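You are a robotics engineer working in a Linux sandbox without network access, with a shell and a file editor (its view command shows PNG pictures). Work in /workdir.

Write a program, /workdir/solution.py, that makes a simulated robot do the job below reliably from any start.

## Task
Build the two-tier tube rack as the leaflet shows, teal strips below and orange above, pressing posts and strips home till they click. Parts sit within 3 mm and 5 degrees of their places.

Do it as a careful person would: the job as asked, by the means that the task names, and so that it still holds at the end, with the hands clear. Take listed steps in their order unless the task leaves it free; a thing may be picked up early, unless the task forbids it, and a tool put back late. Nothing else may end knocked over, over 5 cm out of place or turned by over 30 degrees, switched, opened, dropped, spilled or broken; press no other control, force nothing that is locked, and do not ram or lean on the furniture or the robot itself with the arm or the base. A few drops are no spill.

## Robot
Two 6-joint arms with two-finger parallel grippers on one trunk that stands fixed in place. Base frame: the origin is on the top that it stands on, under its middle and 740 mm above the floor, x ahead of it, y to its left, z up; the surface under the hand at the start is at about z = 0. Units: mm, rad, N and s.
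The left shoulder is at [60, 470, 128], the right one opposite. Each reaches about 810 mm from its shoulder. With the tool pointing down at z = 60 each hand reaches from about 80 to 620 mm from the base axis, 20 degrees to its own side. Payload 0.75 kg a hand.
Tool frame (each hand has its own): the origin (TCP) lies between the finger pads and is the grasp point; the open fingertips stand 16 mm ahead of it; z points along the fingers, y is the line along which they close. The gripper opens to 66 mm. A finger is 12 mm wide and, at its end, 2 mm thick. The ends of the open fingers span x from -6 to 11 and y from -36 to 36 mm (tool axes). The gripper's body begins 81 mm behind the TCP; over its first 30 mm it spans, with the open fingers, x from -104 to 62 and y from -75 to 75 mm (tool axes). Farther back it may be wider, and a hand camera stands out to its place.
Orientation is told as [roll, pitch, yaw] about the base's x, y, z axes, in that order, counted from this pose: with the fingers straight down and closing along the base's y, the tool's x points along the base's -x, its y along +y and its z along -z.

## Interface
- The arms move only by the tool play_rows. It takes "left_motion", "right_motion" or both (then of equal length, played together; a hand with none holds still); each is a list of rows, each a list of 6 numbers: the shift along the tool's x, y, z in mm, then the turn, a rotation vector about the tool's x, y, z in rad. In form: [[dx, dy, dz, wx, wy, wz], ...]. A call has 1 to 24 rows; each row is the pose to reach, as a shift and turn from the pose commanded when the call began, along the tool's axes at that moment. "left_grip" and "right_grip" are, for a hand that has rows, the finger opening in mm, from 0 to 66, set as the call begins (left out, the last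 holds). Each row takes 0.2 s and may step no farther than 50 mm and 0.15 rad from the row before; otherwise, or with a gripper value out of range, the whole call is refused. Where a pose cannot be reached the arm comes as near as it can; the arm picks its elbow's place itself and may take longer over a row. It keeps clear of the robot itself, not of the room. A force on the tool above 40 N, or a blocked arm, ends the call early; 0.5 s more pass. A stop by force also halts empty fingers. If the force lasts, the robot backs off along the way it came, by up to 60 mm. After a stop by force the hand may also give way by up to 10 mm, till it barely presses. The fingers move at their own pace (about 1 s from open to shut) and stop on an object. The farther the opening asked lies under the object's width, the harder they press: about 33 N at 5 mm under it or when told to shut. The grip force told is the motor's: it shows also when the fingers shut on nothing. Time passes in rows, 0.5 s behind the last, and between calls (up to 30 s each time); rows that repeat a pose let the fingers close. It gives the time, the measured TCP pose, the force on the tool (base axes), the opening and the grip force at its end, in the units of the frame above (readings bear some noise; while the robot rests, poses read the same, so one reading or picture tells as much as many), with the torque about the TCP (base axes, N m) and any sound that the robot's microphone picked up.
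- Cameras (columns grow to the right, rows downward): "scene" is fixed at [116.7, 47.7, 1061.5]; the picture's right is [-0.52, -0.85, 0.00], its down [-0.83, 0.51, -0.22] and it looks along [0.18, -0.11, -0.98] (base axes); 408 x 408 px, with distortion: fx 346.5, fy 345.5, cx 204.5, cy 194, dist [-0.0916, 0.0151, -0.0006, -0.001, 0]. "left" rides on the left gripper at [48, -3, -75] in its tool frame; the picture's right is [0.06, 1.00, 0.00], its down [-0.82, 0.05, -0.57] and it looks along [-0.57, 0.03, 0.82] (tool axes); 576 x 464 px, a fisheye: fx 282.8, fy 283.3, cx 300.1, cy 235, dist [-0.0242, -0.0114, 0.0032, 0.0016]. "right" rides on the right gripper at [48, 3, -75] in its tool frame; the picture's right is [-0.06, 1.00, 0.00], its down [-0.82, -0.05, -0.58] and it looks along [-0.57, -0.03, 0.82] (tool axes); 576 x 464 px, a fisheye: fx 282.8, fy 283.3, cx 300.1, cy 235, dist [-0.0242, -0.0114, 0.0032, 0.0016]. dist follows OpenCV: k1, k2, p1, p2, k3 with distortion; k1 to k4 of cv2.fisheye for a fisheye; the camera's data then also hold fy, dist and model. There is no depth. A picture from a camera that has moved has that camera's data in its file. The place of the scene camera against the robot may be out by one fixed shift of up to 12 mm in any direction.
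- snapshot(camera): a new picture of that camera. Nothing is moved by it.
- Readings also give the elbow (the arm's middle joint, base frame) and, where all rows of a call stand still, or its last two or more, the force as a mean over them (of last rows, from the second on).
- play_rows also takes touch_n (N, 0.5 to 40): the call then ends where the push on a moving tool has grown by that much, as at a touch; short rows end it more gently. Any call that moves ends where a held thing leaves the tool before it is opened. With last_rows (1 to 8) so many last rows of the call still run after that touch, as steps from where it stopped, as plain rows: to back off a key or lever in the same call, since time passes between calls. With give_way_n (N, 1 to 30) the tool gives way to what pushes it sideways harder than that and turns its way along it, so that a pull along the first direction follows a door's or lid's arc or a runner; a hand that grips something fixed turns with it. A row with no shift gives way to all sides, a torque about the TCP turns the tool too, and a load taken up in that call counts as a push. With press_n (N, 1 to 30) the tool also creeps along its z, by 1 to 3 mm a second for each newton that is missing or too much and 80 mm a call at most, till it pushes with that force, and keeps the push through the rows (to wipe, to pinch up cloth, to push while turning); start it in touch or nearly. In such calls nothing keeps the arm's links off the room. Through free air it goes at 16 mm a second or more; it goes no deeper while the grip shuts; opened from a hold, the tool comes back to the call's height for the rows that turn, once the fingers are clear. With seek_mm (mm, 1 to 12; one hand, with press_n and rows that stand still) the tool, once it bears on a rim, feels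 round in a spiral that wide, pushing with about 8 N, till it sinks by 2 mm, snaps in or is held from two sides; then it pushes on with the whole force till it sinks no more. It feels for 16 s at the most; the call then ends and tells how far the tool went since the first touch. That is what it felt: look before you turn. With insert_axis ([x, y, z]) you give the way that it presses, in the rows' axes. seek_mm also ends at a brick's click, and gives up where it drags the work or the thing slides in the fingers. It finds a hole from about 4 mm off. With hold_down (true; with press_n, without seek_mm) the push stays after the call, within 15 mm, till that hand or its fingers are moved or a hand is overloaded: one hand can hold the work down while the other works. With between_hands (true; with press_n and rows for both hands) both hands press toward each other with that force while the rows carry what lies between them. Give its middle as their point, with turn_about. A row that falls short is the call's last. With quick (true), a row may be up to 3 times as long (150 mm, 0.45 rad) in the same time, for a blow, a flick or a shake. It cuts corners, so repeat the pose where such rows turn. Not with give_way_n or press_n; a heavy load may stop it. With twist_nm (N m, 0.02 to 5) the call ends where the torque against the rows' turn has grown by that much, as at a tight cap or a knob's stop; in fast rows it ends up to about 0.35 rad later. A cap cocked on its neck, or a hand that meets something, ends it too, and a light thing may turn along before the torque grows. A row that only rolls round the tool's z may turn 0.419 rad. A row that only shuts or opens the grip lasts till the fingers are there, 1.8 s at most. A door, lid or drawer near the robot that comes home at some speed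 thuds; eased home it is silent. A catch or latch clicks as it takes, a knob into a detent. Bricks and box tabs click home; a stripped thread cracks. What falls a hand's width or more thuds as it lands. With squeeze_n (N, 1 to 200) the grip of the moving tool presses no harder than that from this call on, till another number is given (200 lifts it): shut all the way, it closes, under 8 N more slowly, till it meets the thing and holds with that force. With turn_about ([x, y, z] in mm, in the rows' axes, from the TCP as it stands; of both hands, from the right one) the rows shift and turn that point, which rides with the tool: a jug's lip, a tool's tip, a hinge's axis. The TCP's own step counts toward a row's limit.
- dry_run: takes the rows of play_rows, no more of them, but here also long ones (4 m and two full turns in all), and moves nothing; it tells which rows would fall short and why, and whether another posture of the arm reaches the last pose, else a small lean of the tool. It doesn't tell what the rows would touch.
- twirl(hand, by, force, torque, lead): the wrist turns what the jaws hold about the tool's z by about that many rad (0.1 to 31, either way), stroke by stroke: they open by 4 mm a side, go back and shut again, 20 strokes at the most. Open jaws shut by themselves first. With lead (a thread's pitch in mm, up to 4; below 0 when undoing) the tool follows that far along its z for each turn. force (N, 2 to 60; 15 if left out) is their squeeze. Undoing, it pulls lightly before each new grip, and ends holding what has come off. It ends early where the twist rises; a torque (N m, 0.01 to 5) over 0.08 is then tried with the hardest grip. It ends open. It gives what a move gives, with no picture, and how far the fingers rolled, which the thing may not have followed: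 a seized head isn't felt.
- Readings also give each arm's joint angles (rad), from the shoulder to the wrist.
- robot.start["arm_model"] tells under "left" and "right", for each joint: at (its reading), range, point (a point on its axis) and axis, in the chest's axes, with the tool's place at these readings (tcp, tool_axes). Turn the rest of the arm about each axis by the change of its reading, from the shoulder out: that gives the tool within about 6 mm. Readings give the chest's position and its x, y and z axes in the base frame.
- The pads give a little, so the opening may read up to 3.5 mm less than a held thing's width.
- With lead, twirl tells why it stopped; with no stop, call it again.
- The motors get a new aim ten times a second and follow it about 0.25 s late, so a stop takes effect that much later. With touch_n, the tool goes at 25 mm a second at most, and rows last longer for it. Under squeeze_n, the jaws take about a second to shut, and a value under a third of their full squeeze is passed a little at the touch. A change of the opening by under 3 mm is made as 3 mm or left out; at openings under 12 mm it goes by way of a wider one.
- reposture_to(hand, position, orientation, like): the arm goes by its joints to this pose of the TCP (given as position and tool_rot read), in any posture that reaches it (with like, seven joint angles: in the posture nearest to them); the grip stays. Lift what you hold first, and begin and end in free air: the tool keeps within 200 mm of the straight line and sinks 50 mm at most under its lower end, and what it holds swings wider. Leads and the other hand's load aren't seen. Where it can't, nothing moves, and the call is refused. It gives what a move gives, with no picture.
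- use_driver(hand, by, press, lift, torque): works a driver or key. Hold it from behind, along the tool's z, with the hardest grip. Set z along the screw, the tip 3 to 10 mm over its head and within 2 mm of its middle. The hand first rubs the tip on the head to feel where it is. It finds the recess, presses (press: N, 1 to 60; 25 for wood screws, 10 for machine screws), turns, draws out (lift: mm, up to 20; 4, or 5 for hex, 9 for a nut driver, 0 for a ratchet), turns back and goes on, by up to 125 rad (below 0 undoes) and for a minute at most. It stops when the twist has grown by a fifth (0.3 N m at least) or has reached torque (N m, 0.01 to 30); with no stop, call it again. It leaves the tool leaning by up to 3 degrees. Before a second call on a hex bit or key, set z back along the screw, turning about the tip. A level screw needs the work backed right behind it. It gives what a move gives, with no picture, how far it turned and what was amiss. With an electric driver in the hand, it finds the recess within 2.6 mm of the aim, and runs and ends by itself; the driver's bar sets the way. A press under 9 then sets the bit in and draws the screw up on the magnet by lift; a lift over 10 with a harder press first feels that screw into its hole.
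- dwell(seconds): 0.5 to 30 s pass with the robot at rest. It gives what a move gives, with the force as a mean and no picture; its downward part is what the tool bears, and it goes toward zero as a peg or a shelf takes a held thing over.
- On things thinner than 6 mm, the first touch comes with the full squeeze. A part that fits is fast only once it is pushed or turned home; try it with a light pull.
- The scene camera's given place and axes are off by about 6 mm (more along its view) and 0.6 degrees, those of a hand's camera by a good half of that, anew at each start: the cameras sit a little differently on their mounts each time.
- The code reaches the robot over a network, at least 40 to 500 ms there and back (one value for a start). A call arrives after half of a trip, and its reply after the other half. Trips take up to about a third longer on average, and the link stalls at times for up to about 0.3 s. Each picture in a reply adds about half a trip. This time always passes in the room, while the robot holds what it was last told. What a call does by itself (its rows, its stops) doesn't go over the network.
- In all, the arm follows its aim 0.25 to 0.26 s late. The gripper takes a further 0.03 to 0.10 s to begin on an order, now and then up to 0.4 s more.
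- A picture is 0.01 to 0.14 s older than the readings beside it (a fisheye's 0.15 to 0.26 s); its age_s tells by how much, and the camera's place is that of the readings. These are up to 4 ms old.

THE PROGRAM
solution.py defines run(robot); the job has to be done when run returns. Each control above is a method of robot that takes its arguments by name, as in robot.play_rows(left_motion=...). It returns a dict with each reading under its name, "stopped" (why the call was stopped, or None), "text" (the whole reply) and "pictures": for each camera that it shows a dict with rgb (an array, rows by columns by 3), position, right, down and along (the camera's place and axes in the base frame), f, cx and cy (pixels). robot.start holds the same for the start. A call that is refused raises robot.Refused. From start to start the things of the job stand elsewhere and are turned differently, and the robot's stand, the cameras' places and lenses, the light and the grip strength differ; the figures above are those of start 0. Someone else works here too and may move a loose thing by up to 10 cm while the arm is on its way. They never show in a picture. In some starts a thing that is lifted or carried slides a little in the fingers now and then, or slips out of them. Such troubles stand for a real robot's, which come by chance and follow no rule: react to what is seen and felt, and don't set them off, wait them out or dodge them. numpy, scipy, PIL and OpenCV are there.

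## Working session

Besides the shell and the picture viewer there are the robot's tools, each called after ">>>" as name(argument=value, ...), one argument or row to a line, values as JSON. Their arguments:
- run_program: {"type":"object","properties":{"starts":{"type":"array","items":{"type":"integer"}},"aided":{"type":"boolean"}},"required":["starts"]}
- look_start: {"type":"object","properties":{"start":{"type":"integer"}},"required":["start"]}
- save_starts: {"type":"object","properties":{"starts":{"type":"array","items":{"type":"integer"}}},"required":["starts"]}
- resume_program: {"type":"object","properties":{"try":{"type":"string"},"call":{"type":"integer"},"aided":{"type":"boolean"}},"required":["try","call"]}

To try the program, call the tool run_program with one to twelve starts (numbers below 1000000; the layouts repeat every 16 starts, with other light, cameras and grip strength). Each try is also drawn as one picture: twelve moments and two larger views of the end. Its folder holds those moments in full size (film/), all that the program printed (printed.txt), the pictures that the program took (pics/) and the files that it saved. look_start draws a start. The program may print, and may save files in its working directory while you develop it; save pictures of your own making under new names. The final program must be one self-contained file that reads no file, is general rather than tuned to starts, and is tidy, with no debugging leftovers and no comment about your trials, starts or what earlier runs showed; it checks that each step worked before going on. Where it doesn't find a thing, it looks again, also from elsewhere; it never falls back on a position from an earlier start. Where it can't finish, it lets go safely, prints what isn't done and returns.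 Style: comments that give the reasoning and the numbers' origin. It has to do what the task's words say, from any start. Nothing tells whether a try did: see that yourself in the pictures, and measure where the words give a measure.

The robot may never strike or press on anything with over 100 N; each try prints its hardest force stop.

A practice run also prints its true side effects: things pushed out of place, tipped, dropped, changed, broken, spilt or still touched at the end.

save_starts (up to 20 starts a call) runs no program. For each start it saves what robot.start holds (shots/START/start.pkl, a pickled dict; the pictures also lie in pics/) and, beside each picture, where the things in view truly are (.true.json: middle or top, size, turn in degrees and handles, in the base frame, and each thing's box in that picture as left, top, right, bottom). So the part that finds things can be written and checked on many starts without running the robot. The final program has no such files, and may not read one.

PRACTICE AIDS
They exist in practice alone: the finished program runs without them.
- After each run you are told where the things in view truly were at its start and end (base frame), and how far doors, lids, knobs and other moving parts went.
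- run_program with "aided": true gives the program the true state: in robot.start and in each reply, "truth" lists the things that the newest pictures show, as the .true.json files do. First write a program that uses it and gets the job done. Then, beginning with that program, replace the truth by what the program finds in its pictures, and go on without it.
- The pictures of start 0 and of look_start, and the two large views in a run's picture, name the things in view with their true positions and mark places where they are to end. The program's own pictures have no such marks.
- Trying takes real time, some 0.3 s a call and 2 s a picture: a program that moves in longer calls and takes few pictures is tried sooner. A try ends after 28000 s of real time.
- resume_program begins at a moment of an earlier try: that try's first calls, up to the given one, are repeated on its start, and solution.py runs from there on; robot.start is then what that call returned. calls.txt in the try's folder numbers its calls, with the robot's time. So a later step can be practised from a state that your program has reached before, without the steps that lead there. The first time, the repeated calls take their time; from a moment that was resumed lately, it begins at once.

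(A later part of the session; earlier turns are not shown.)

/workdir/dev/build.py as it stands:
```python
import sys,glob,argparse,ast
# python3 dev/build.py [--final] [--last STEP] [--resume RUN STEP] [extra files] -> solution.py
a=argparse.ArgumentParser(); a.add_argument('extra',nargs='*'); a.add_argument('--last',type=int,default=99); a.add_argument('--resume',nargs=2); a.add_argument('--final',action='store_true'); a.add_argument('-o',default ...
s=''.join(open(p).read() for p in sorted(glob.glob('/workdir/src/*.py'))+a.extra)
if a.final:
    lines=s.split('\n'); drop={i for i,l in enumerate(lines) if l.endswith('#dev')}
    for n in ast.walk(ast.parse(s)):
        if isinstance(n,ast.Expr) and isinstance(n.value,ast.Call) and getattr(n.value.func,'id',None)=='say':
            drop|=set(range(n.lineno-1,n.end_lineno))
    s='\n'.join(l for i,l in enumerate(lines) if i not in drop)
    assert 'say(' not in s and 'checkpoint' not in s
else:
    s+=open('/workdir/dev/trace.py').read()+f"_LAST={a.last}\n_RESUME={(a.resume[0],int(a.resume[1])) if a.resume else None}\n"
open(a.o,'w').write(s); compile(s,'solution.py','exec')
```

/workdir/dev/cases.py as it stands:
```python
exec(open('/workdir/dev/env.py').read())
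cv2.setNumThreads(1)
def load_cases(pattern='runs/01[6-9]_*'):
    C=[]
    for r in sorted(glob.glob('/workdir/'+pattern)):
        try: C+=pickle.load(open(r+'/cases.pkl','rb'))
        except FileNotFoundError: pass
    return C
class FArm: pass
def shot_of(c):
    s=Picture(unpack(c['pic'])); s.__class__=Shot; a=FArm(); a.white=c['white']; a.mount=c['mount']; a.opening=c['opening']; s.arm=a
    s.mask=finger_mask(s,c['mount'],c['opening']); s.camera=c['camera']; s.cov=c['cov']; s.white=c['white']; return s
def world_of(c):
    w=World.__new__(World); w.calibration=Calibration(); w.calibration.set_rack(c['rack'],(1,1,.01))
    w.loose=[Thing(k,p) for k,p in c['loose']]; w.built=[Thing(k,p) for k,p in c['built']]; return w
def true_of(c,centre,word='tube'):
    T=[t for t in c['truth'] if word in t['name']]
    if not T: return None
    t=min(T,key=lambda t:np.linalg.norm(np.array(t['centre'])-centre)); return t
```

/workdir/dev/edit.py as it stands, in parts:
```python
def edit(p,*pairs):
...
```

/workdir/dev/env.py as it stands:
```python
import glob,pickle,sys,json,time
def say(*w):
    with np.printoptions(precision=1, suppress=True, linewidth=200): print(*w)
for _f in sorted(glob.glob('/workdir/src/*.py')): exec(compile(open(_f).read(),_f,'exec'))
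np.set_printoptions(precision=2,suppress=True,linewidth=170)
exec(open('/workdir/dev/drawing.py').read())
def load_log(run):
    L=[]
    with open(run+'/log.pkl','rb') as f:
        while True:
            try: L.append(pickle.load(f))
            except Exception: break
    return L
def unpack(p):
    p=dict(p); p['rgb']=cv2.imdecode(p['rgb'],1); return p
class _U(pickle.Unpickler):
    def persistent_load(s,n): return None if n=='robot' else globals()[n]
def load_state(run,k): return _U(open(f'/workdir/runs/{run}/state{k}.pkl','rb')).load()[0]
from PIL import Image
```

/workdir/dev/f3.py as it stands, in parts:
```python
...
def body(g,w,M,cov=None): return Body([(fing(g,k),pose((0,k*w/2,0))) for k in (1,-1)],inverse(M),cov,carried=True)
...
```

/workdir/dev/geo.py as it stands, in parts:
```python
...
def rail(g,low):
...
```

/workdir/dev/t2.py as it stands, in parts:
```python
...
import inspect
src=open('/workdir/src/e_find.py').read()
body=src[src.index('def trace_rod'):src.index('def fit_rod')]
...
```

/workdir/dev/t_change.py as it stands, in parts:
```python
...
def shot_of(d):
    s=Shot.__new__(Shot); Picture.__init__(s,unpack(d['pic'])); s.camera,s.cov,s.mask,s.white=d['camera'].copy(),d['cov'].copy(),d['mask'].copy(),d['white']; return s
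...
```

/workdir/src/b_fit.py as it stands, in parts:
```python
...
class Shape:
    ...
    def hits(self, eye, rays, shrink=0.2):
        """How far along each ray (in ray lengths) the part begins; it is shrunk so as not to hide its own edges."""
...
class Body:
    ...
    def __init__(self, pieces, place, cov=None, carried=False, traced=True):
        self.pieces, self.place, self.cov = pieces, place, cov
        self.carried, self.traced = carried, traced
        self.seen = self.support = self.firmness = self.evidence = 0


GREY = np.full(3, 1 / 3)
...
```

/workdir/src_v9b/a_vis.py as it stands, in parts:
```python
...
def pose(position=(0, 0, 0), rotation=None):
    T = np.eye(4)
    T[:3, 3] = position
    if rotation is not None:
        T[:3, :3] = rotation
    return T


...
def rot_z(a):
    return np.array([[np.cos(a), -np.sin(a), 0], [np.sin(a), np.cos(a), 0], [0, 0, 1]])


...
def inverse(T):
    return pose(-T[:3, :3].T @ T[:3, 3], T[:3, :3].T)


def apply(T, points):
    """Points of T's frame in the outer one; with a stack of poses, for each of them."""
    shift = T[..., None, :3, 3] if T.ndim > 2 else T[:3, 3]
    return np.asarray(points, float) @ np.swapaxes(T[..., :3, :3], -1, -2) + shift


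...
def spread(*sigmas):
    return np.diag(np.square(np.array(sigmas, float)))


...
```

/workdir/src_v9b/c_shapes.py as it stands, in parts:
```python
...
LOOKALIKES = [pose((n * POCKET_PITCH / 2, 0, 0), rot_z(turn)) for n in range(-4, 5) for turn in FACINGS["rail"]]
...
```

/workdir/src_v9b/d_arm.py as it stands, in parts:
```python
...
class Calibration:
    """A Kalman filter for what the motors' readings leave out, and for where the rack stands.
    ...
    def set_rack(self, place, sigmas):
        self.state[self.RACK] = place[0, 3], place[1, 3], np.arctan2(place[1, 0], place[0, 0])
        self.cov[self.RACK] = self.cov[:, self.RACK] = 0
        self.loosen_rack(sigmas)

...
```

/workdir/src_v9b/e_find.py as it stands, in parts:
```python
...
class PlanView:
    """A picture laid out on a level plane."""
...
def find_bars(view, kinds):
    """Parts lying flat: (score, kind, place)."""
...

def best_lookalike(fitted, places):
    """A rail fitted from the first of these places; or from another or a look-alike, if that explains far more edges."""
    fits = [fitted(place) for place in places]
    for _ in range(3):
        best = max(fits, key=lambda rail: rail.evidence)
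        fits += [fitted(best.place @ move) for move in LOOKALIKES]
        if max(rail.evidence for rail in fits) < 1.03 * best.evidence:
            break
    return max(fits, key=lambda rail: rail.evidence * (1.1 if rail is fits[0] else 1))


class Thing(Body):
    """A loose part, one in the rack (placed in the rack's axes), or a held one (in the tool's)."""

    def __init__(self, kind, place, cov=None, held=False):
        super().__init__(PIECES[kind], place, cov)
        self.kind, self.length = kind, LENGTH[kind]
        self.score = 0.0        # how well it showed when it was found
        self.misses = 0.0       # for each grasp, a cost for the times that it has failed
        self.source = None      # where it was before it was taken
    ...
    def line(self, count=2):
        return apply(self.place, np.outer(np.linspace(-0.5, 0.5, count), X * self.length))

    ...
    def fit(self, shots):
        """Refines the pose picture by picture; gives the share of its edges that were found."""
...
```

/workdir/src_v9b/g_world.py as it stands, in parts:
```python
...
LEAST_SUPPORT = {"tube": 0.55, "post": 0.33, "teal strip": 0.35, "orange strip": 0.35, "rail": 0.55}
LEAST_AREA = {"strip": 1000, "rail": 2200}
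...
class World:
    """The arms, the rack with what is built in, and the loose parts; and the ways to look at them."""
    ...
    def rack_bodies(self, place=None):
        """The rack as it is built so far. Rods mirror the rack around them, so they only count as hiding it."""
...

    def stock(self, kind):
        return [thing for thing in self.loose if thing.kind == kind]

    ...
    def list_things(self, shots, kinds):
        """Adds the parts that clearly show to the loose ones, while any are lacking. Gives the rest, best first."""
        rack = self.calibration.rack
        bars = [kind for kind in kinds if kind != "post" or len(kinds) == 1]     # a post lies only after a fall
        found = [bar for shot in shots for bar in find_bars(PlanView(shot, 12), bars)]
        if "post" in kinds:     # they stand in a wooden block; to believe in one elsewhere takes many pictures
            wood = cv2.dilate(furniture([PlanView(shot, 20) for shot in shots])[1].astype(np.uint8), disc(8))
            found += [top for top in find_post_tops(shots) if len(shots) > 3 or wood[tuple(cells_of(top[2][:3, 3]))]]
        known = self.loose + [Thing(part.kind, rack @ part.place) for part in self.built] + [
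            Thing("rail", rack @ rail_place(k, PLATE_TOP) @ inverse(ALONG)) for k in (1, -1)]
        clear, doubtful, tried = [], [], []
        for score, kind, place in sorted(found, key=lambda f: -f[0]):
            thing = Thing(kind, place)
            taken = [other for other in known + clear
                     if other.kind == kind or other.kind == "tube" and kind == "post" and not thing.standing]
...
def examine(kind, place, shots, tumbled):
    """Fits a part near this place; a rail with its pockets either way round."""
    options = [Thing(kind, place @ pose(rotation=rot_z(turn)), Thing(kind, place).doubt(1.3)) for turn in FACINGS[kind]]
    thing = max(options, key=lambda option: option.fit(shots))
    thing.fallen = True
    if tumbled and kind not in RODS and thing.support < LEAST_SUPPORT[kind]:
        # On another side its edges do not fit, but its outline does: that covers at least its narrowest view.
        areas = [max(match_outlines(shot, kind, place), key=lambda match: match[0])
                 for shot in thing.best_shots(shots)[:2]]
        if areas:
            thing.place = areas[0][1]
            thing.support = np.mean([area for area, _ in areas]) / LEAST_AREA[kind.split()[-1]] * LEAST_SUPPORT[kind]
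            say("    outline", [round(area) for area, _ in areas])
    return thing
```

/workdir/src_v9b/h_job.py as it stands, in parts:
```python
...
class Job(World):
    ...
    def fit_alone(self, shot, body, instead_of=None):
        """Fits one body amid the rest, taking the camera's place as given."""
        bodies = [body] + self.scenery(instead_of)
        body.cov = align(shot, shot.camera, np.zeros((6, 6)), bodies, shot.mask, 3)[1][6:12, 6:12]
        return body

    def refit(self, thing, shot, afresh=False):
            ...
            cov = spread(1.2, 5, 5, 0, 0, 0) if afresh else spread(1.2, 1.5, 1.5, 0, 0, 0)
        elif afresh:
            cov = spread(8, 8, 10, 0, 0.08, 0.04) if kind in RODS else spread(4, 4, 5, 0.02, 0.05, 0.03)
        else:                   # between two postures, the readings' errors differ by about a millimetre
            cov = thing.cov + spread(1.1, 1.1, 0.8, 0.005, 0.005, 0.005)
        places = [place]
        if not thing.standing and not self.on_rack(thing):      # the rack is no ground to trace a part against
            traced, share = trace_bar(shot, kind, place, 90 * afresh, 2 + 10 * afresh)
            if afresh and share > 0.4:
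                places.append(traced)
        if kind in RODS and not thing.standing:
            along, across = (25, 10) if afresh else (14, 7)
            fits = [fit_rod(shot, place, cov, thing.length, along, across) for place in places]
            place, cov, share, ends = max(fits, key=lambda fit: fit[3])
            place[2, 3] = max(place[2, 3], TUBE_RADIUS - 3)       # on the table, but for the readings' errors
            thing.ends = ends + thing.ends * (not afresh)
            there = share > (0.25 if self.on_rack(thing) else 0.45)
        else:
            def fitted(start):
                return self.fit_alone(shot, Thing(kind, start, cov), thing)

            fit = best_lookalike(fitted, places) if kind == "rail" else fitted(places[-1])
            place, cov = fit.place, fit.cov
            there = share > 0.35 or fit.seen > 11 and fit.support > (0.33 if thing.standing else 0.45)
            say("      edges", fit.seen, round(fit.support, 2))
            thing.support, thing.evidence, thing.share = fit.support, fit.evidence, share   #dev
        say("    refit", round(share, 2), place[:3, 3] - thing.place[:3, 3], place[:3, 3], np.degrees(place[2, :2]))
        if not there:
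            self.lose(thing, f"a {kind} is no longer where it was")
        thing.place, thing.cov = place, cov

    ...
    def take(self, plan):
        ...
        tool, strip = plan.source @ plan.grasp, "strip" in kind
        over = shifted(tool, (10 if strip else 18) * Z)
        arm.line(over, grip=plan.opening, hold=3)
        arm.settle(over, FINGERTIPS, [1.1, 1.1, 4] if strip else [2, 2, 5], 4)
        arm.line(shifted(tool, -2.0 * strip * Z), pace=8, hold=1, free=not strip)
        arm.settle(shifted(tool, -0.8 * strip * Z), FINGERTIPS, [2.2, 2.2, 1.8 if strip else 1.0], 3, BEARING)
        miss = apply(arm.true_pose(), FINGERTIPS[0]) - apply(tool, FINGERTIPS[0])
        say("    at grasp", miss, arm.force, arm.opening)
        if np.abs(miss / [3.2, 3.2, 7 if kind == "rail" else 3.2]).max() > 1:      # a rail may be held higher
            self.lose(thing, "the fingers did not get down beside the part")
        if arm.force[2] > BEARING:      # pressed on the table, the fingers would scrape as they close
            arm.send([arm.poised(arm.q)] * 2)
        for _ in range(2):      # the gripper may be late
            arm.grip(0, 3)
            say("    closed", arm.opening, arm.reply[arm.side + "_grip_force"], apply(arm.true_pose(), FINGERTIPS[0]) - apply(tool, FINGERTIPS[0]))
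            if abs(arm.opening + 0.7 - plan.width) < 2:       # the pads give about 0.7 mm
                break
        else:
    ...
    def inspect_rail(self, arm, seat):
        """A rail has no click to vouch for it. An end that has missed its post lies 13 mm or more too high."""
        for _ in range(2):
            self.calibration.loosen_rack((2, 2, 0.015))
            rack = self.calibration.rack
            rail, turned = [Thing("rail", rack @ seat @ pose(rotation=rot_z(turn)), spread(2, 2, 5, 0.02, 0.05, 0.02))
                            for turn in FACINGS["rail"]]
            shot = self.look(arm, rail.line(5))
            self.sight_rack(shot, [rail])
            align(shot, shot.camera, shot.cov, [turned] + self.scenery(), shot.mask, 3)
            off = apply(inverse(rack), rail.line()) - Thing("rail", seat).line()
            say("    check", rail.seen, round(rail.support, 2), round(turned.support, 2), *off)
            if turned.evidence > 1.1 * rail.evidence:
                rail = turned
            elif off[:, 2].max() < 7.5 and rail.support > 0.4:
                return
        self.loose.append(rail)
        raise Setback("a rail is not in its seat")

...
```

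```bash
cd /workdir && python3 - <<'E'
exec(open('/workdir/dev/edit.py').read())
edit('g_world.py',('''    def stock(self, kind):
''','''    def mirage(self, shot, kind, place):
        """Whether a find in a plan view is only the rack: its parts that stand in the way, or the shadows in it."""
        eye, points = shot.camera[:3, 3], Thing(kind, pose((*place[:2, 3], 12), place[:3, :3])).line(9)
        frames = [(shape, inverse(body.place @ T)) for body in self.rack_bodies() for shape, T in body.pieces]
        hidden = np.min([shape.hits(apply(T, eye), (points - eye) @ T[:3, :3].T, 0) for shape, T in frames], 0) < 1
        inside = (np.abs(apply(inverse(self.calibration.rack), points[4])[:2]) < [122, 104]).all()
        return hidden.mean() > 0.6 or kind == "rail" and inside

    def stock(self, kind):
'''),('''        found = [bar for shot in shots for bar in find_bars(PlanView(shot, 12), bars)]
''','''        found = [bar for shot in shots for bar in find_bars(PlanView(shot, 12), bars)
                 if not (self.built and self.mirage(shot, *bar[1:]))]
'''),('''            thing.support = np.mean([area for area, _ in areas]) / LEAST_AREA[kind.split()[-1]] * LEAST_SUPPORT[kind]
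''','''            share = np.mean([area for area, _ in areas]) / LEAST_AREA[kind.split()[-1]]
            thing.support = LEAST_SUPPORT[kind] * min(share, 0.9 + 0.1 * share)     # it proves less than edges do
'''))
edit('h_job.py',('''            there = share > 0.35 or fit.seen > 11 and fit.support > (0.33 if thing.standing else 0.45)
''','''            # A rail has many clear edges, and any shadow has its colour.
            there = share > 0.35 and kind != "rail" or fit.seen > 11 and fit.support > (0.33 if thing.standing else 0.48)
'''),('''        if np.abs(miss / [3.2, 3.2, 7 if kind == "rail" else 3.2]).max() > 1:      # a rail may be held higher
''','''        if np.abs(miss / [3.2, 3.2, 7 if kind == "rail" or thing.standing else 3.2]).max() > 1:     # tall ones
'''))
edit('e_find.py',('''    """A rail fitted from the first of these places; or from another or a look-alike, if that explains far more edges."""
''','''    """A rail fitted from the first of these places; or from another or a look-alike, if that explains more edges."""
'''))
E
cat > dev/t_list.py <<'E'
__name__='x'; exec(open('/workdir/dev/t_change.py').read())
cv2.setNumThreads(1)
log=[]; say=lambda *a:log.append(a)
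for f in sorted(glob.glob('runs/'+sys.argv[1]+'/lists.pkl')):
    for c in pickle.load(open(f,'rb'))[:int(sys.argv[2])]:
        w=World.__new__(World); w.calibration=Calibration(); w.calibration.set_rack(c['rack'],(1,1,.01)); w.fixed=c['fixed']
        w.loose=[Thing(k,p) for k,p in c['loose']]; w.built=[Thing(k,p) for k,p in c['built']]; n=len(w.loose); log.clear()
        shots=[shot_of(d) for d in c['shots']]; t0=time.time(); d=w.list_things(shots,c['kinds'])
        tr={tuple(x['centre']) for s in c['shots'] for x in s['truth'] or [] if c['kinds'][0] in x['name']}
        err=lambda t:round(min([np.linalg.norm(np.array(x[:2])-t.place[:2,3]) for x in tr],default=-1))
        print(c['run'][-3:],c['n'],c['kinds'][0],len(shots),'cands',sum('candidate' in a[0] for a in log),'added',[(t.place[:2,3].round().tolist(),round(t.score,2),round(t.support,2),err(t)) for t in w.loose[n:]],'doubt',[(round(t.score,2),round(t.support,2),err(t)) for t in d[:3]],round(time.time()-t0),flush=True)
E
python3 dev/t_list.py '02[67]_*' 14 2>&1 | sed 's/np.float..//g'
```

```text
t87 824 orange strip 2 cands 1 added [([510.0, -49.0], (1.8), (0.84), -1)] doubt [] 1
t88 629 rail 2 cands 2 added [([466.0, 171.0], (1.66), (0.91), 2)] doubt [((0.04), (-0.56), 191)] 2
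102 1350 rail 2 cands 1 added [([550.0, -415.0], (1.27), (0.77), 1)] doubt [] 1
t94 577 rail 2 cands 0 added [] doubt [] 1
t94 595 rail 9 cands 1 added [([417.0, -232.0], (1.46), (0.71), 4)] doubt [] 6
t94 655 rail 2 cands 0 added [] doubt [] 1
t94 673 rail 9 cands 3 added [([417.0, -232.0], (1.53), (0.72), 3)] doubt [((-0.07), (-0.54), 119)] 6
t94 687 rail 2 cands 2 added [] doubt [((0.07), (-0.56), 149), ((0.04), (-0.43), 216)] 2
t94 691 rail 2 cands 0 added [] doubt [] 1
t94 704 rail 2 cands 1 added [] doubt [((0.52), (0.02), 252)] 2
t94 718 rail 2 cands 1 added [] doubt [((0.29), (-0.16), 239)] 2
t94 722 rail 2 cands 0 added [] doubt [] 1
t94 737 rail 2 cands 1 added [] doubt [((-0.12), (-0.52), 225)] 2
t94 751 rail 2 cands 1 added [] doubt [((0.51), (-0.02), 252)] 2
t94 755 rail 2 cands 0 added [] doubt [] 1
t94 769 rail 2 cands 1 added [] doubt [((0.15), (-0.33), 252)] 2
t94 782 rail 2 cands 0 added [] doubt [] 1
t95 840 orange strip 2 cands 1 added [([662.0, 251.0], (1.84), (0.87), -1)] doubt [] 1
t96 615 rail 2 cands 1 added [([457.0, -319.0], (1.53), (0.82), 12)] doubt [] 1
t99 482 post 2 cands 15 added [([340.0, -411.0], (1.87), (0.82), 6)] doubt [((1.08), (0.33), 112), ((1.04), (0.31), 214), ((1.03), (0.24), 50)] 3
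t99 685 rail 2 cands 1 added [([427.0, 349.0], (1.45), (0.88), 9)] doubt [] 1
```

```bash
cd /workdir && python3 - <<'E'
exec(open('/workdir/dev/edit.py').read())
edit('g_world.py',('''        found = [bar for shot in shots for bar in find_bars(PlanView(shot, 12), bars)
                 if not (self.built and self.mirage(shot, *bar[1:]))]
''','''        found = [bar for shot in shots for bar in find_bars(PlanView(shot, 12), bars) if not self.mirage(shot, *bar[1:])]
'''))
E
(python3 dev/t_rest.py 2>&1 | grep " r " | awk '{$1=$1};1' | sed 's/|.*\] \[(/ (/; s/|.*\[\]//' | cut -c1-70 | paste - - > /tmp/rest.txt) & python3 dev/t_move.py rail '02[67]_*' 4 2>&1 | tail -22; wait; cat /tmp/rest.txt
```

```text
t60 559 2 [ 40. -35.   0.] 70.0 [ 50. -49.   4.] 0.5
t90 545 1 [25. -8.  0.] 100.7 [-0.  1. -0.] 0.66
t90 545 2 [42.  6.  0.] 100.7 [ 0.  1. -0.] 0.68
t90 545 3 [-51.   9.   0.] 100.7 [-0.  1. -0.] 0.67
t94 598 3 [ 22. -62.   0.] 63.1 [ 21. -60.   1.] 0.53
t95 527 1 [-15.   2.   0.] 100.2 [0. 0. 0.] 0.68
t95 527 3 [-91.  21.   0.] 100.2 [0. 0. 0.] 0.68
t95 527 4 [ -4. -17.   0.] 100.2 [0. 0. 0.] 0.68
t99 695 0 [0. 0. 0.] 100.3 [ 0. -0.  0.] 0.87
t99 695 1 [-46.  -4.   0.] 100.2 [ 0. -0.  0.] 0.86
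t99 695 3 [-87.  -3.   0.] 100.2 [ 0. -0.  0.] 0.86
t99 695 4 [55.  6.  0.] 100.2 [ 0. -0.  0.] 0.86
still right 43 lost 0 wrong 1
moved right 107 lost 58 wrong 11
[0.68 0.69 0.75 0.78] 307.7185568809509
2 022 68 1887 r 3 [103 105 131 133 121 119]  (90, [0.0, 21.0])]	3 022 68 1896 r 3 [107 106 138 142 124 125]  (90, [0.0, 21.0])]
4 022 68 1904 r 3 [105 109 139 140 123 121]  (90, [0.0, 21.0])]	5 022 68 1918 r 3 [121 119 139 146 132 130]  (90, [0.0, 21.0])]
6 022 68 1936 r 3 [118 119 140 144 128 126]  (90, [0.0, 21.0])]	7 022 68 1945 r 3 [111 108 135 137 121 123]  (90, [0.0, 21.0])]
8 022 68 1955 r 3 [128 125 146 152 135 133]  (90, [0.0, 21.0])]	9 022 68 1967 r 3 [105 99 137 140 117 120]  (90, [0.0, 21.0])]
10 022 68 1983 r 3 [103 107 135 137 125 125]  (90, [0.0, 21.0])]	11 022 68 1992 r 2 [ 95 89 129 128 106 109]  (90, [0.0, 21.0])]
12 022 68 2011 r 3 [101 96 135 136 113 118]  (90, [0.0, 21.0])]	13 022 68 2027 r 3 [116 115 145 148 133 131]  (90, [0.0, 21.0])]
14 022 68 2037 r 3 [103 98 127 133 113 116]  (90, [0.0, 21.0])]	15 022 68 2046 r 3 [103 106 133 137 115 118]  (90, [0.0, 21.0])]
16 022 68 2056 r 3 [ 89 87 123 124 99 105]  (90, [0.0, 21.0])]	17 022 68 2084 r 3 [ 99 101 127 129 119 117]  (90, [0.0, 21.0])]
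18 022 68 2093 r 3 [ 89 83 116 122 98 100]  (90, [0.0, 21.0])]	19 022 68 2102 r 3 [ 94 89 118 119 103 109]  (90, [0.0, 21.0])]
20 022 68 2129 r 3 [111 112 131 133 129 126]  (90, [0.0, 21.0])]	21 022 68 2137 r 1 [120 134 95 88 88 90]  (0, [0.0, 34.0])]
22 022 68 2152 r 0 [124 110 88 90 91 94]  (0, [0.0, 34.0])]	23 023 56 413 r 2 [107 111 142 127 114 111]  (90, [0.0, 21.0])]
24 023 56 439 r 0 [120 107 72 71 76 86]  (0, [0.0, 34.0])]	25 023 68 276 r 0 [141 125 100 104 102 112]  (0, [0.0, 34.0])]
26 023 68 281 r 0 [141 123 98 99 99 110]  (0, [0.0, 34.0])]	27 023 68 302 r 0 [142 123 94 94 96 106]  (0, [0.0, 34.0])]
28 023 68 322 r 0 [142 125 101 106 104 111]  (0, [0.0, 34.0])]	29 023 73 253 r 5 [136 119 121 125 133 155]  (90, [0.0, 21.0])]
30 023 73 267 r 1 [126 142 96 88 91 95]  (0, [0.0, 34.0])]	31 023 73 293 r 4 [112 114 127 126 145 137]  (90, [0.0, 21.0])]
32 023 73 304 r 0 [149 129 101 101 98 111]  (0, [0.0, 34.0])]	39 024 82 664 r 1 [-17 -13 -19 -23 -20 -22]  (114, [14.0, 83.0])]
40 024 82 727 r 1 [-16 -16 -18 -21 -19 -17] 	41 024 82 742 r 1 [ -98 -97 -103 -105 -107 -106] 
42 024 82 824 r 0 [-39 -40 -48 -50 -48 -46] 	43 024 82 838 r 0 [ 1 -3 -1 -4 -7 -5] 
44 024 82 852 r 0 [-30 -32 -43 -46 -48 -44] 	45 024 82 871 r 5 [36 32 38 39 39 40]  (0, [118.0, 152.0])]
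46 024 82 885 r 1 [-35 -34 -40 -41 -37 -37] 	47 024 82 943 r 1 [-38 -37 -50 -54 -53 -49] 
48 024 82 994 r 0 [-45 -48 -56 -59 -61 -60] 	49 024 82 1004 r 3 [22 19 21 23 20 23] 
50 024 82 1015 r 1 [-32 -31 -36 -40 -38 -36] 	51 024 82 1031 r 3 [16 14 18 18 15 18] 
52 024 82 1094 r 2 [-19 -20 -14 -19 -24 -19] 	53 024 82 1114 r 0 [-45 -49 -59 -58 -62 -56] 
54 024 82 1128 r 1 [-10 -9 -14 -16 -12 -13] 	55 024 82 1151 r 0 [-62 -64 -67 -73 -71 -66] 
56 024 82 1161 r 0 [-33 -35 -42 -42 -46 -43] 	83 025 85 697 r 1 [14 27 4 -1 5 9]  (0, [0.0, 34.0])]
84 025 85 732 r 3 [62 61 73 73 69 68]  (90, [0.0, 21.0])]	85 025 85 799 r 2 [-47 -49 -47 -49 -53 -51] 
86 025 85 818 r 1 [37 43 34 35 38 31] 	94 026 87 552 r 5 [ 93 88 95 98 108 128]  (90, [0.0, 21.0])]
95 026 87 573 r 1 [ 89 107 69 66 60 66]  (0, [0.0, 34.0])]	97 026 88 632 r 0 [142 127 98 93 90 96]  (0, [0.0, 34.0])]
98 027 02 1352 r 0 [121 103 74 73 76 89]  (0, [0.0, 34.0])]	99 027 94 644 r 0 [65 53 39 32 31 35]  (0, [0.0, 34.0])]
100 027 94 676 r 1 [ -95 -92 -101 -107 -103 -103] 	101 027 94 693 r 5 [20 19 16 17 15 20] 
102 027 94 707 r 0 [-1 -2 -5 -5 -7 -3]  (0, [118.0, 152.0])]	103 027 94 725 r 1 [-20 -17 -25 -27 -25 -24] 
104 027 94 740 r 1 [ 4 8 5 1 -1 1]  (0, [118.0, 152.0])]	105 027 94 758 r 1 [ 6 9 -1 -3 -4 -2]  (0, [118.0, 152.0])]
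106 027 94 771 r 5 [26 25 26 25 26 29] 	107 027 94 785 r 0 [ 3 2 -1 -1 -3 2]  (0, [118.0, 152.0])]
108 027 94 807 r 1 [14 16 12 9 6 9]  (0, [118.0, 152.0])]	109 027 94 825 r 1 [-11 -7 -18 -17 -17 -13] 
110 027 94 838 r 2 [39 39 41 40 39 41]  (0, [118.0, 152.0])]	111 027 94 852 r 1 [ -6 -3 -6 -8 -10 -9]  (0, [118.0, 152.0])]
112 027 94 865 r 0 [-1 -2 -7 -7 -9 -5] 	113 027 94 879 r 0 [-1 -2 -4 -7 -7 -5]  (0, [118.0, 152.0])]
114 027 94 897 r 0 [-12 -14 -20 -21 -24 -17] 	115 027 94 914 r 1 [-27 -26 -32 -34 -34 -33] 
116 027 94 928 r 0 [ -1 -4 -8 -8 -10 -7] 	119 027 96 617 r 0 [133 119 93 89 89 94]  (0, [0.0, 34.0])]
120 027 99 687 r 0 [132 115 79 77 73 88]  (0, [0.0, 34.0])]	
```

```bash
cd /workdir && cat > dev/t_flip.py <<'E'
exec(open('/workdir/dev/cases.py').read())
say=lambda *a:None
C=[c for c in load_cases('runs/02[267]_*')+load_cases('runs/019_*') if c['what']=='refit' and c['kind']=='rail' and c['ok']]
ims=[];o=[]
for c in C:
    t0=true_of(c,c['after'][:3,3],'rail')
    if t0 is None or t0['tilt']>5 or np.linalg.norm(np.array(t0['centre'][:2])-c['after'][:2,3])>14: continue
    w=world_of(c); w.__class__=Job; t=w.loose[c['index']]; s=shot_of(c); cov=spread(4, 4, 5, 0.02, 0.05, 0.03)
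    f=[w.fit_alone(s,Thing('rail',c['after']@m,cov),t) for m in (pose(),pose(rotation=rot_z(np.pi)))]
    d=(np.degrees(np.arctan2(c['after'][1,0],c['after'][0,0]))-t0['turn']+45)%360-45
    o.append((d,f[1].evidence/f[0].evidence,f[1].support/f[0].support,bool(c['args'] and c['args'][0])))
    if o[-1][1]>0.9 or abs(d-o[0][0])>20:
        print(c['run'],c['n'],c['args'],round(d),[(b.seen,round(b.support,2),round(b.evidence)) for b in f]); ims.append(s.rgb[...,::-1])
o=np.array(o); print(len(o),np.percentile(o[:,0],[0,50,100]))
for m in (0,1): print(m,np.percentile(o[o[:,3]==m,1],[50,90,97]),np.percentile(o[o[:,3]==m,2],[50,90,97]))
ims=ims[:6]
while len(ims)%3: ims.append(0*ims[0])
cv2.imwrite('pics/m.png',np.vstack([np.hstack(ims[i:i+3]) for i in range(0,len(ims),3)]).astype(np.uint8))
E
python3 dev/t_flip.py
```

```text
Traceback (most recent call last):
  File "/workdir/dev/t_flip.py", line 10, in <module>
    d=(np.degrees(np.arctan2(c['after'][1,0],c['after'][0,0]))-t0['turn']+45)%360-45
                                                               ~~^^^^^^^^
KeyError: 'turn'
```

```bash
cd /workdir && python3 - <<'E'
exec(open('/workdir/dev/cases.py').read())
c=[c for c in load_cases('runs/027_start95') if c['kind']=='rail'][0]
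print(true_of(c,c['after'][:3,3],'rail'))
E
```

```text
{'name': 'black side rail', 'centre': [467.0, -345.0, 17.0], 'size': [21.0, 195.0, 34.0], 'yaw': -3.0, 'tilt': 0, 'foot_top_z': [0.0, 34.0]}
```

```bash
cd /workdir && sed -i "s/t0\['turn'\]/t0['yaw']/" dev/t_flip.py && python3 dev/t_flip.py | tail -30
```

```text
022_start48 439 (True,) 271 [(184, np.float64(0.71), 83), (187, np.float64(0.68), 83)]
022_start54 647 (True,) 90 [(149, np.float64(0.58), 59), (157, np.float64(0.71), 79)]
022_start54 649 () 90 [(140, np.float64(0.52), 56), (177, np.float64(0.63), 79)]
022_start59 451 (True,) 270 [(146, np.float64(0.78), 77), (185, np.float64(0.64), 79)]
022_start67 472 (True,) 270 [(145, np.float64(0.85), 84), (182, np.float64(0.59), 77)]
026_start54 641 () 271 [(141, np.float64(0.81), 88), (180, np.float64(0.56), 79)]
027_start99 695 (True,) 90 [(140, np.float64(0.61), 57), (140, np.float64(0.86), 75)]
166 [ 90.01 270.06 271.14]
0 [0.65 0.76 0.83] [0.63 0.71 0.85]
1 [0.73 0.86 1.02] [0.71 0.82 0.92]
```

```bash
cd /workdir && python3 - <<'E'
exec(open('/workdir/dev/edit.py').read())
edit('e_find.py',(('def best_lookalike','class Thing(Body)'),'''def best_lookalike(fitted, places):
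    """A rail fitted from the first of these places; or from another or a look-alike, if that clearly fits better."""
    fits = [fitted(place) for place in places]
    for _ in range(4):
        best = max(fits, key=lambda rail: rail.merit)
        fits += [fitted(best.place @ move) for move in LOOKALIKES]
        if max(rail.merit for rail in fits) < 1.05 * best.merit:
            break
    return max(fits, key=lambda rail: rail.merit * (1.1 if rail is fits[0] else 1))


'''))
edit('b_fit.py',('''        self.seen = self.support = self.firmness = self.evidence = 0

''','''        # Of the last fit: how many edge points were in view, the shares found (see `shares_found`), and their weight.
        self.seen = self.support = self.firmness = self.evidence = 0

    @property
    def merit(self):
        """To compare fits that show different numbers of edges: those found count for it, those missed against it."""
        return self.evidence * self.support

'''))
edit('h_job.py',('turned.evidence > 1.1 * rail.evidence','turned.merit > 1.15 * rail.merit'))
E
grep -h "check" runs/02[67]_*/debug.txt | awk '{print $3,$4,$5}' | sort -k2 -n | head -8 | tr '\n' ';'
(python3 dev/t_move.py rail '026_*' 4 2>&1 | tail -12 > /tmp/a.txt) & python3 dev/t_move.py rail '027_*' 4 2>&1 | tail -12; wait; cat /tmp/a.txt
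```

```text
0 cpu 31;0 cpu 32;0 cpu 32;0 cpu 32;0 cpu 32;0 cpu 32;0 cpu 33;0 cpu 33;t99 695 0 [0. 0. 0.] 100.3 [ 0. -0.  0.] 0.87
t99 695 1 [23.  0.  0.] 100.2 [ 0. -0.  0.] 0.87
t99 695 3 [59.  7.  0.] 100.2 [ 0. -0.  0.] 0.87
t99 695 4 [-63. -19.   0.] 100.2 [ 0. -0.  0.] 0.87
still right 25 lost 0 wrong 1
moved right 65 lost 36 wrong 3
[0.69 0.71 0.74 0.79] 192.3457863330841
t60 559 2 [ 40. -35.   0.] 70.0 [ 50. -49.   4.] 0.5
still right 18 lost 0 wrong 0
moved right 48 lost 23 wrong 1
[0.68 0.69 0.76 0.79] 148.2139573097229
```

```bash
cd /workdir && python3 - <<'E'
exec(open('/workdir/dev/edit.py').read())
edit('h_job.py',('''            # A rail has many clear edges, and any shadow has its colour.
            there = share > 0.35 and kind != "rail" or fit.seen > 11 and fit.support > (0.33 if thing.standing else 0.48)
''','''            # A strip's colour vouches for it; a rail's could be any shadow's.
            there = share > 0.35 and kind != "rail" or fit.seen > 11 and fit.support > LEAST_SUPPORT[kind]
'''))
E
cat > dev/t_sup.py <<'E'
exec(open('/workdir/dev/cases.py').read())
say=lambda *a:None
o=[]
for c in load_cases('runs/02[267]_*')+load_cases('runs/019_*'):
    if c['what']=='refit' and c['kind']=='rail' and c['ok']:
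        t0=true_of(c,c['after'][:3,3],'rail')
        if t0 is None or t0['tilt']>5 or np.linalg.norm(np.array(t0['centre'][:2])-c['after'][:2,3])>14: continue
        w=world_of(c); w.__class__=Job; t=w.loose[c['index']]; s=shot_of(c)
        b=w.fit_alone(s,Thing('rail',c['after'],spread(1,1,1,.005,.005,.005)),t); o.append((round(float(b.support),2),b.seen,c['run'][:3],c['run'][-2:],c['n']))
print(len(o),sorted(o)[:12])
E
python3 dev/t_sup.py; python3 dev/t_move.py strip '027_*' 3 2>&1 | tail -8
```

```text
166 [(0.52, 142, '022', '54', 649), (0.59, 141, '027', '99', 695), (0.59, 148, '022', '54', 647), (0.59, 186, '019', '52', 547), (0.61, 176, '027', '94', 561), (0.62, 136, '022', '56', 450), (0.63, 186, '027', '02', 458), (0.64, 144, '019', '57', 445), (0.64, 161, '027', '03', 525), (0.65, 175, '019', '62', 591), (0.66, 141, '026', '90', 508), (0.66, 149, '022', '54', 599)]
t94 220 1 [-67.  16.   0.] 69.5 [-68.  17.  -0.] 0.04
t95 271 1 [59. 27.  0.] 64.1 [60. 23.  0.] 0.03
t98 216 3 [-27.  20.   0.] 28.6 [-25.  14.  -4.] 0.12
t98 714 3 [-26.  22.   0.] 35.9 [-27.  24.  -3.] 0.05
t98 747 2 [72.  3.  0.] 72.5 [73.  0.  3.] 0.52
still right 51 lost 0 wrong 0
moved right 103 lost 43 wrong 7
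[0.75 0.88 0.93 0.96] 6.855878114700317
```

```bash
cd /workdir && cat > dev/t_sup.py <<'E'
exec(open('/workdir/dev/cases.py').read())
say=lambda *a:None
o=[]
for c in load_cases('runs/02[267]_*')+load_cases('runs/01[89]_*'):
    if c['what']=='refit' and 'strip' in c['kind'] and c['ok']:
        w=world_of(c); w.__class__=Job; t=w.loose[c['index']]; s=shot_of(c)
        b=w.fit_alone(s,Thing(c['kind'],c['after'],spread(1,1,1,.005,.005,.005)),t); o.append((round(float(b.support),2),b.seen,c['run'][:3],c['run'][-2:],c['n'],c['kind'][0],len(c['args'])))
print(len(o),sorted(o)[:14],np.percentile([x[0] for x in o],[5,25,50]))
E
python3 dev/t_sup.py
```

```text
458 [(0.22, 108, '018', 't8', 743, 'o', 0), (0.26, 106, '019', '53', 760, 'o', 0), (0.26, 114, '018', 't8', 741, 'o', 1), (0.35, 106, '019', '53', 735, 'o', 0), (0.36, 114, '019', '53', 733, 'o', 1), (0.38, 114, '019', '53', 758, 'o', 1), (0.44, 108, '022', '60', 757, 'o', 0), (0.53, 98, '018', '33', 1489, 'o', 1), (0.55, 99, '018', '33', 1175, 'o', 1), (0.72, 109, '026', '87', 813, 'o', 1), (0.73, 103, '019', '62', 828, 'o', 0), (0.75, 114, '019', '63', 212, 't', 1), (0.75, 114, '027', '95', 271, 't', 1), (0.76, 114, '022', '56', 238, 't', 1)] [0.81 0.92 0.95]
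```

```bash
cd /workdir && python3 - <<'E'
exec(open('/workdir/dev/edit.py').read())
edit('h_job.py',('if afresh and share > 0.4:','if afresh and share > 0.38:'),('there = share > 0.35 and kind','there = share > 0.38 and kind'))
E
python3 dev/t_move.py strip '027_*' 3 2>&1 | tail -8; python3 dev/build.py --final -o /tmp/final.py; awk 'length>120' /tmp/final.py; python3 dev/build.py; cp -r src src_v10
```

```text
101 868 2 [-94.   6.   0.] 96.5 [-97.  -0.   1.] 0.4
t92 212 1 [-79.  -5.   0.] 84.0 [-84.  -0.   1.] 0.51
t98 747 2 [72.  3.  0.] 72.5 [73.  0.  3.] 0.52
still right 51 lost 0 wrong 0
moved right 107 lost 43 wrong 3
[0.75 0.88 0.93 0.96] 6.6779961585998535
        found = [bar for shot in shots for bar in find_bars(PlanView(shot, 12), bars) if not self.mirage(shot, *bar[1:])]
```

```bash
cd /workdir && python3 - <<'E'
exec(open('/workdir/dev/edit.py').read())
edit('g_world.py',('''        found = [bar for shot in shots for bar in find_bars(PlanView(shot, 12), bars) if not self.mirage(shot, *bar[1:])]
''','''        found = [bar for shot in shots for bar in find_bars(PlanView(shot, 12), bars)
                 if not self.mirage(shot, *bar[1:])]
'''))
E
python3 dev/build.py; rm -r src_v10; cp -r src src_v10; df -h /workdir | tail -1; cat dev/sum.sh
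```

```text
/dev/vda        252G   24G   58G  30% /
# dev/sum.sh RUNNUMBER : setbacks of each try
for d in /workdir/runs/$1_start*; do echo "== ${d##*_start} $(tail -1 $d/printed.txt | cut -c1-120)"; grep -E "DROP|newcomer|carrying|gripped|SETBACK|#STOP|FAILED|CRASH|relay True|clearing|SLID|end cpu" $d/debug.txt | grep -v "SETBACK stopped" | sed 's/load SLID.*/SLID/' | cut -c1-100 | awk '{k=$2" "$3" "$4" "$5" "$6" "$7" "$8; if(k==p){n++; next} if(n)print "   (+"n")"; n=0; p=k; print}' | head -${2:-14}; done
```

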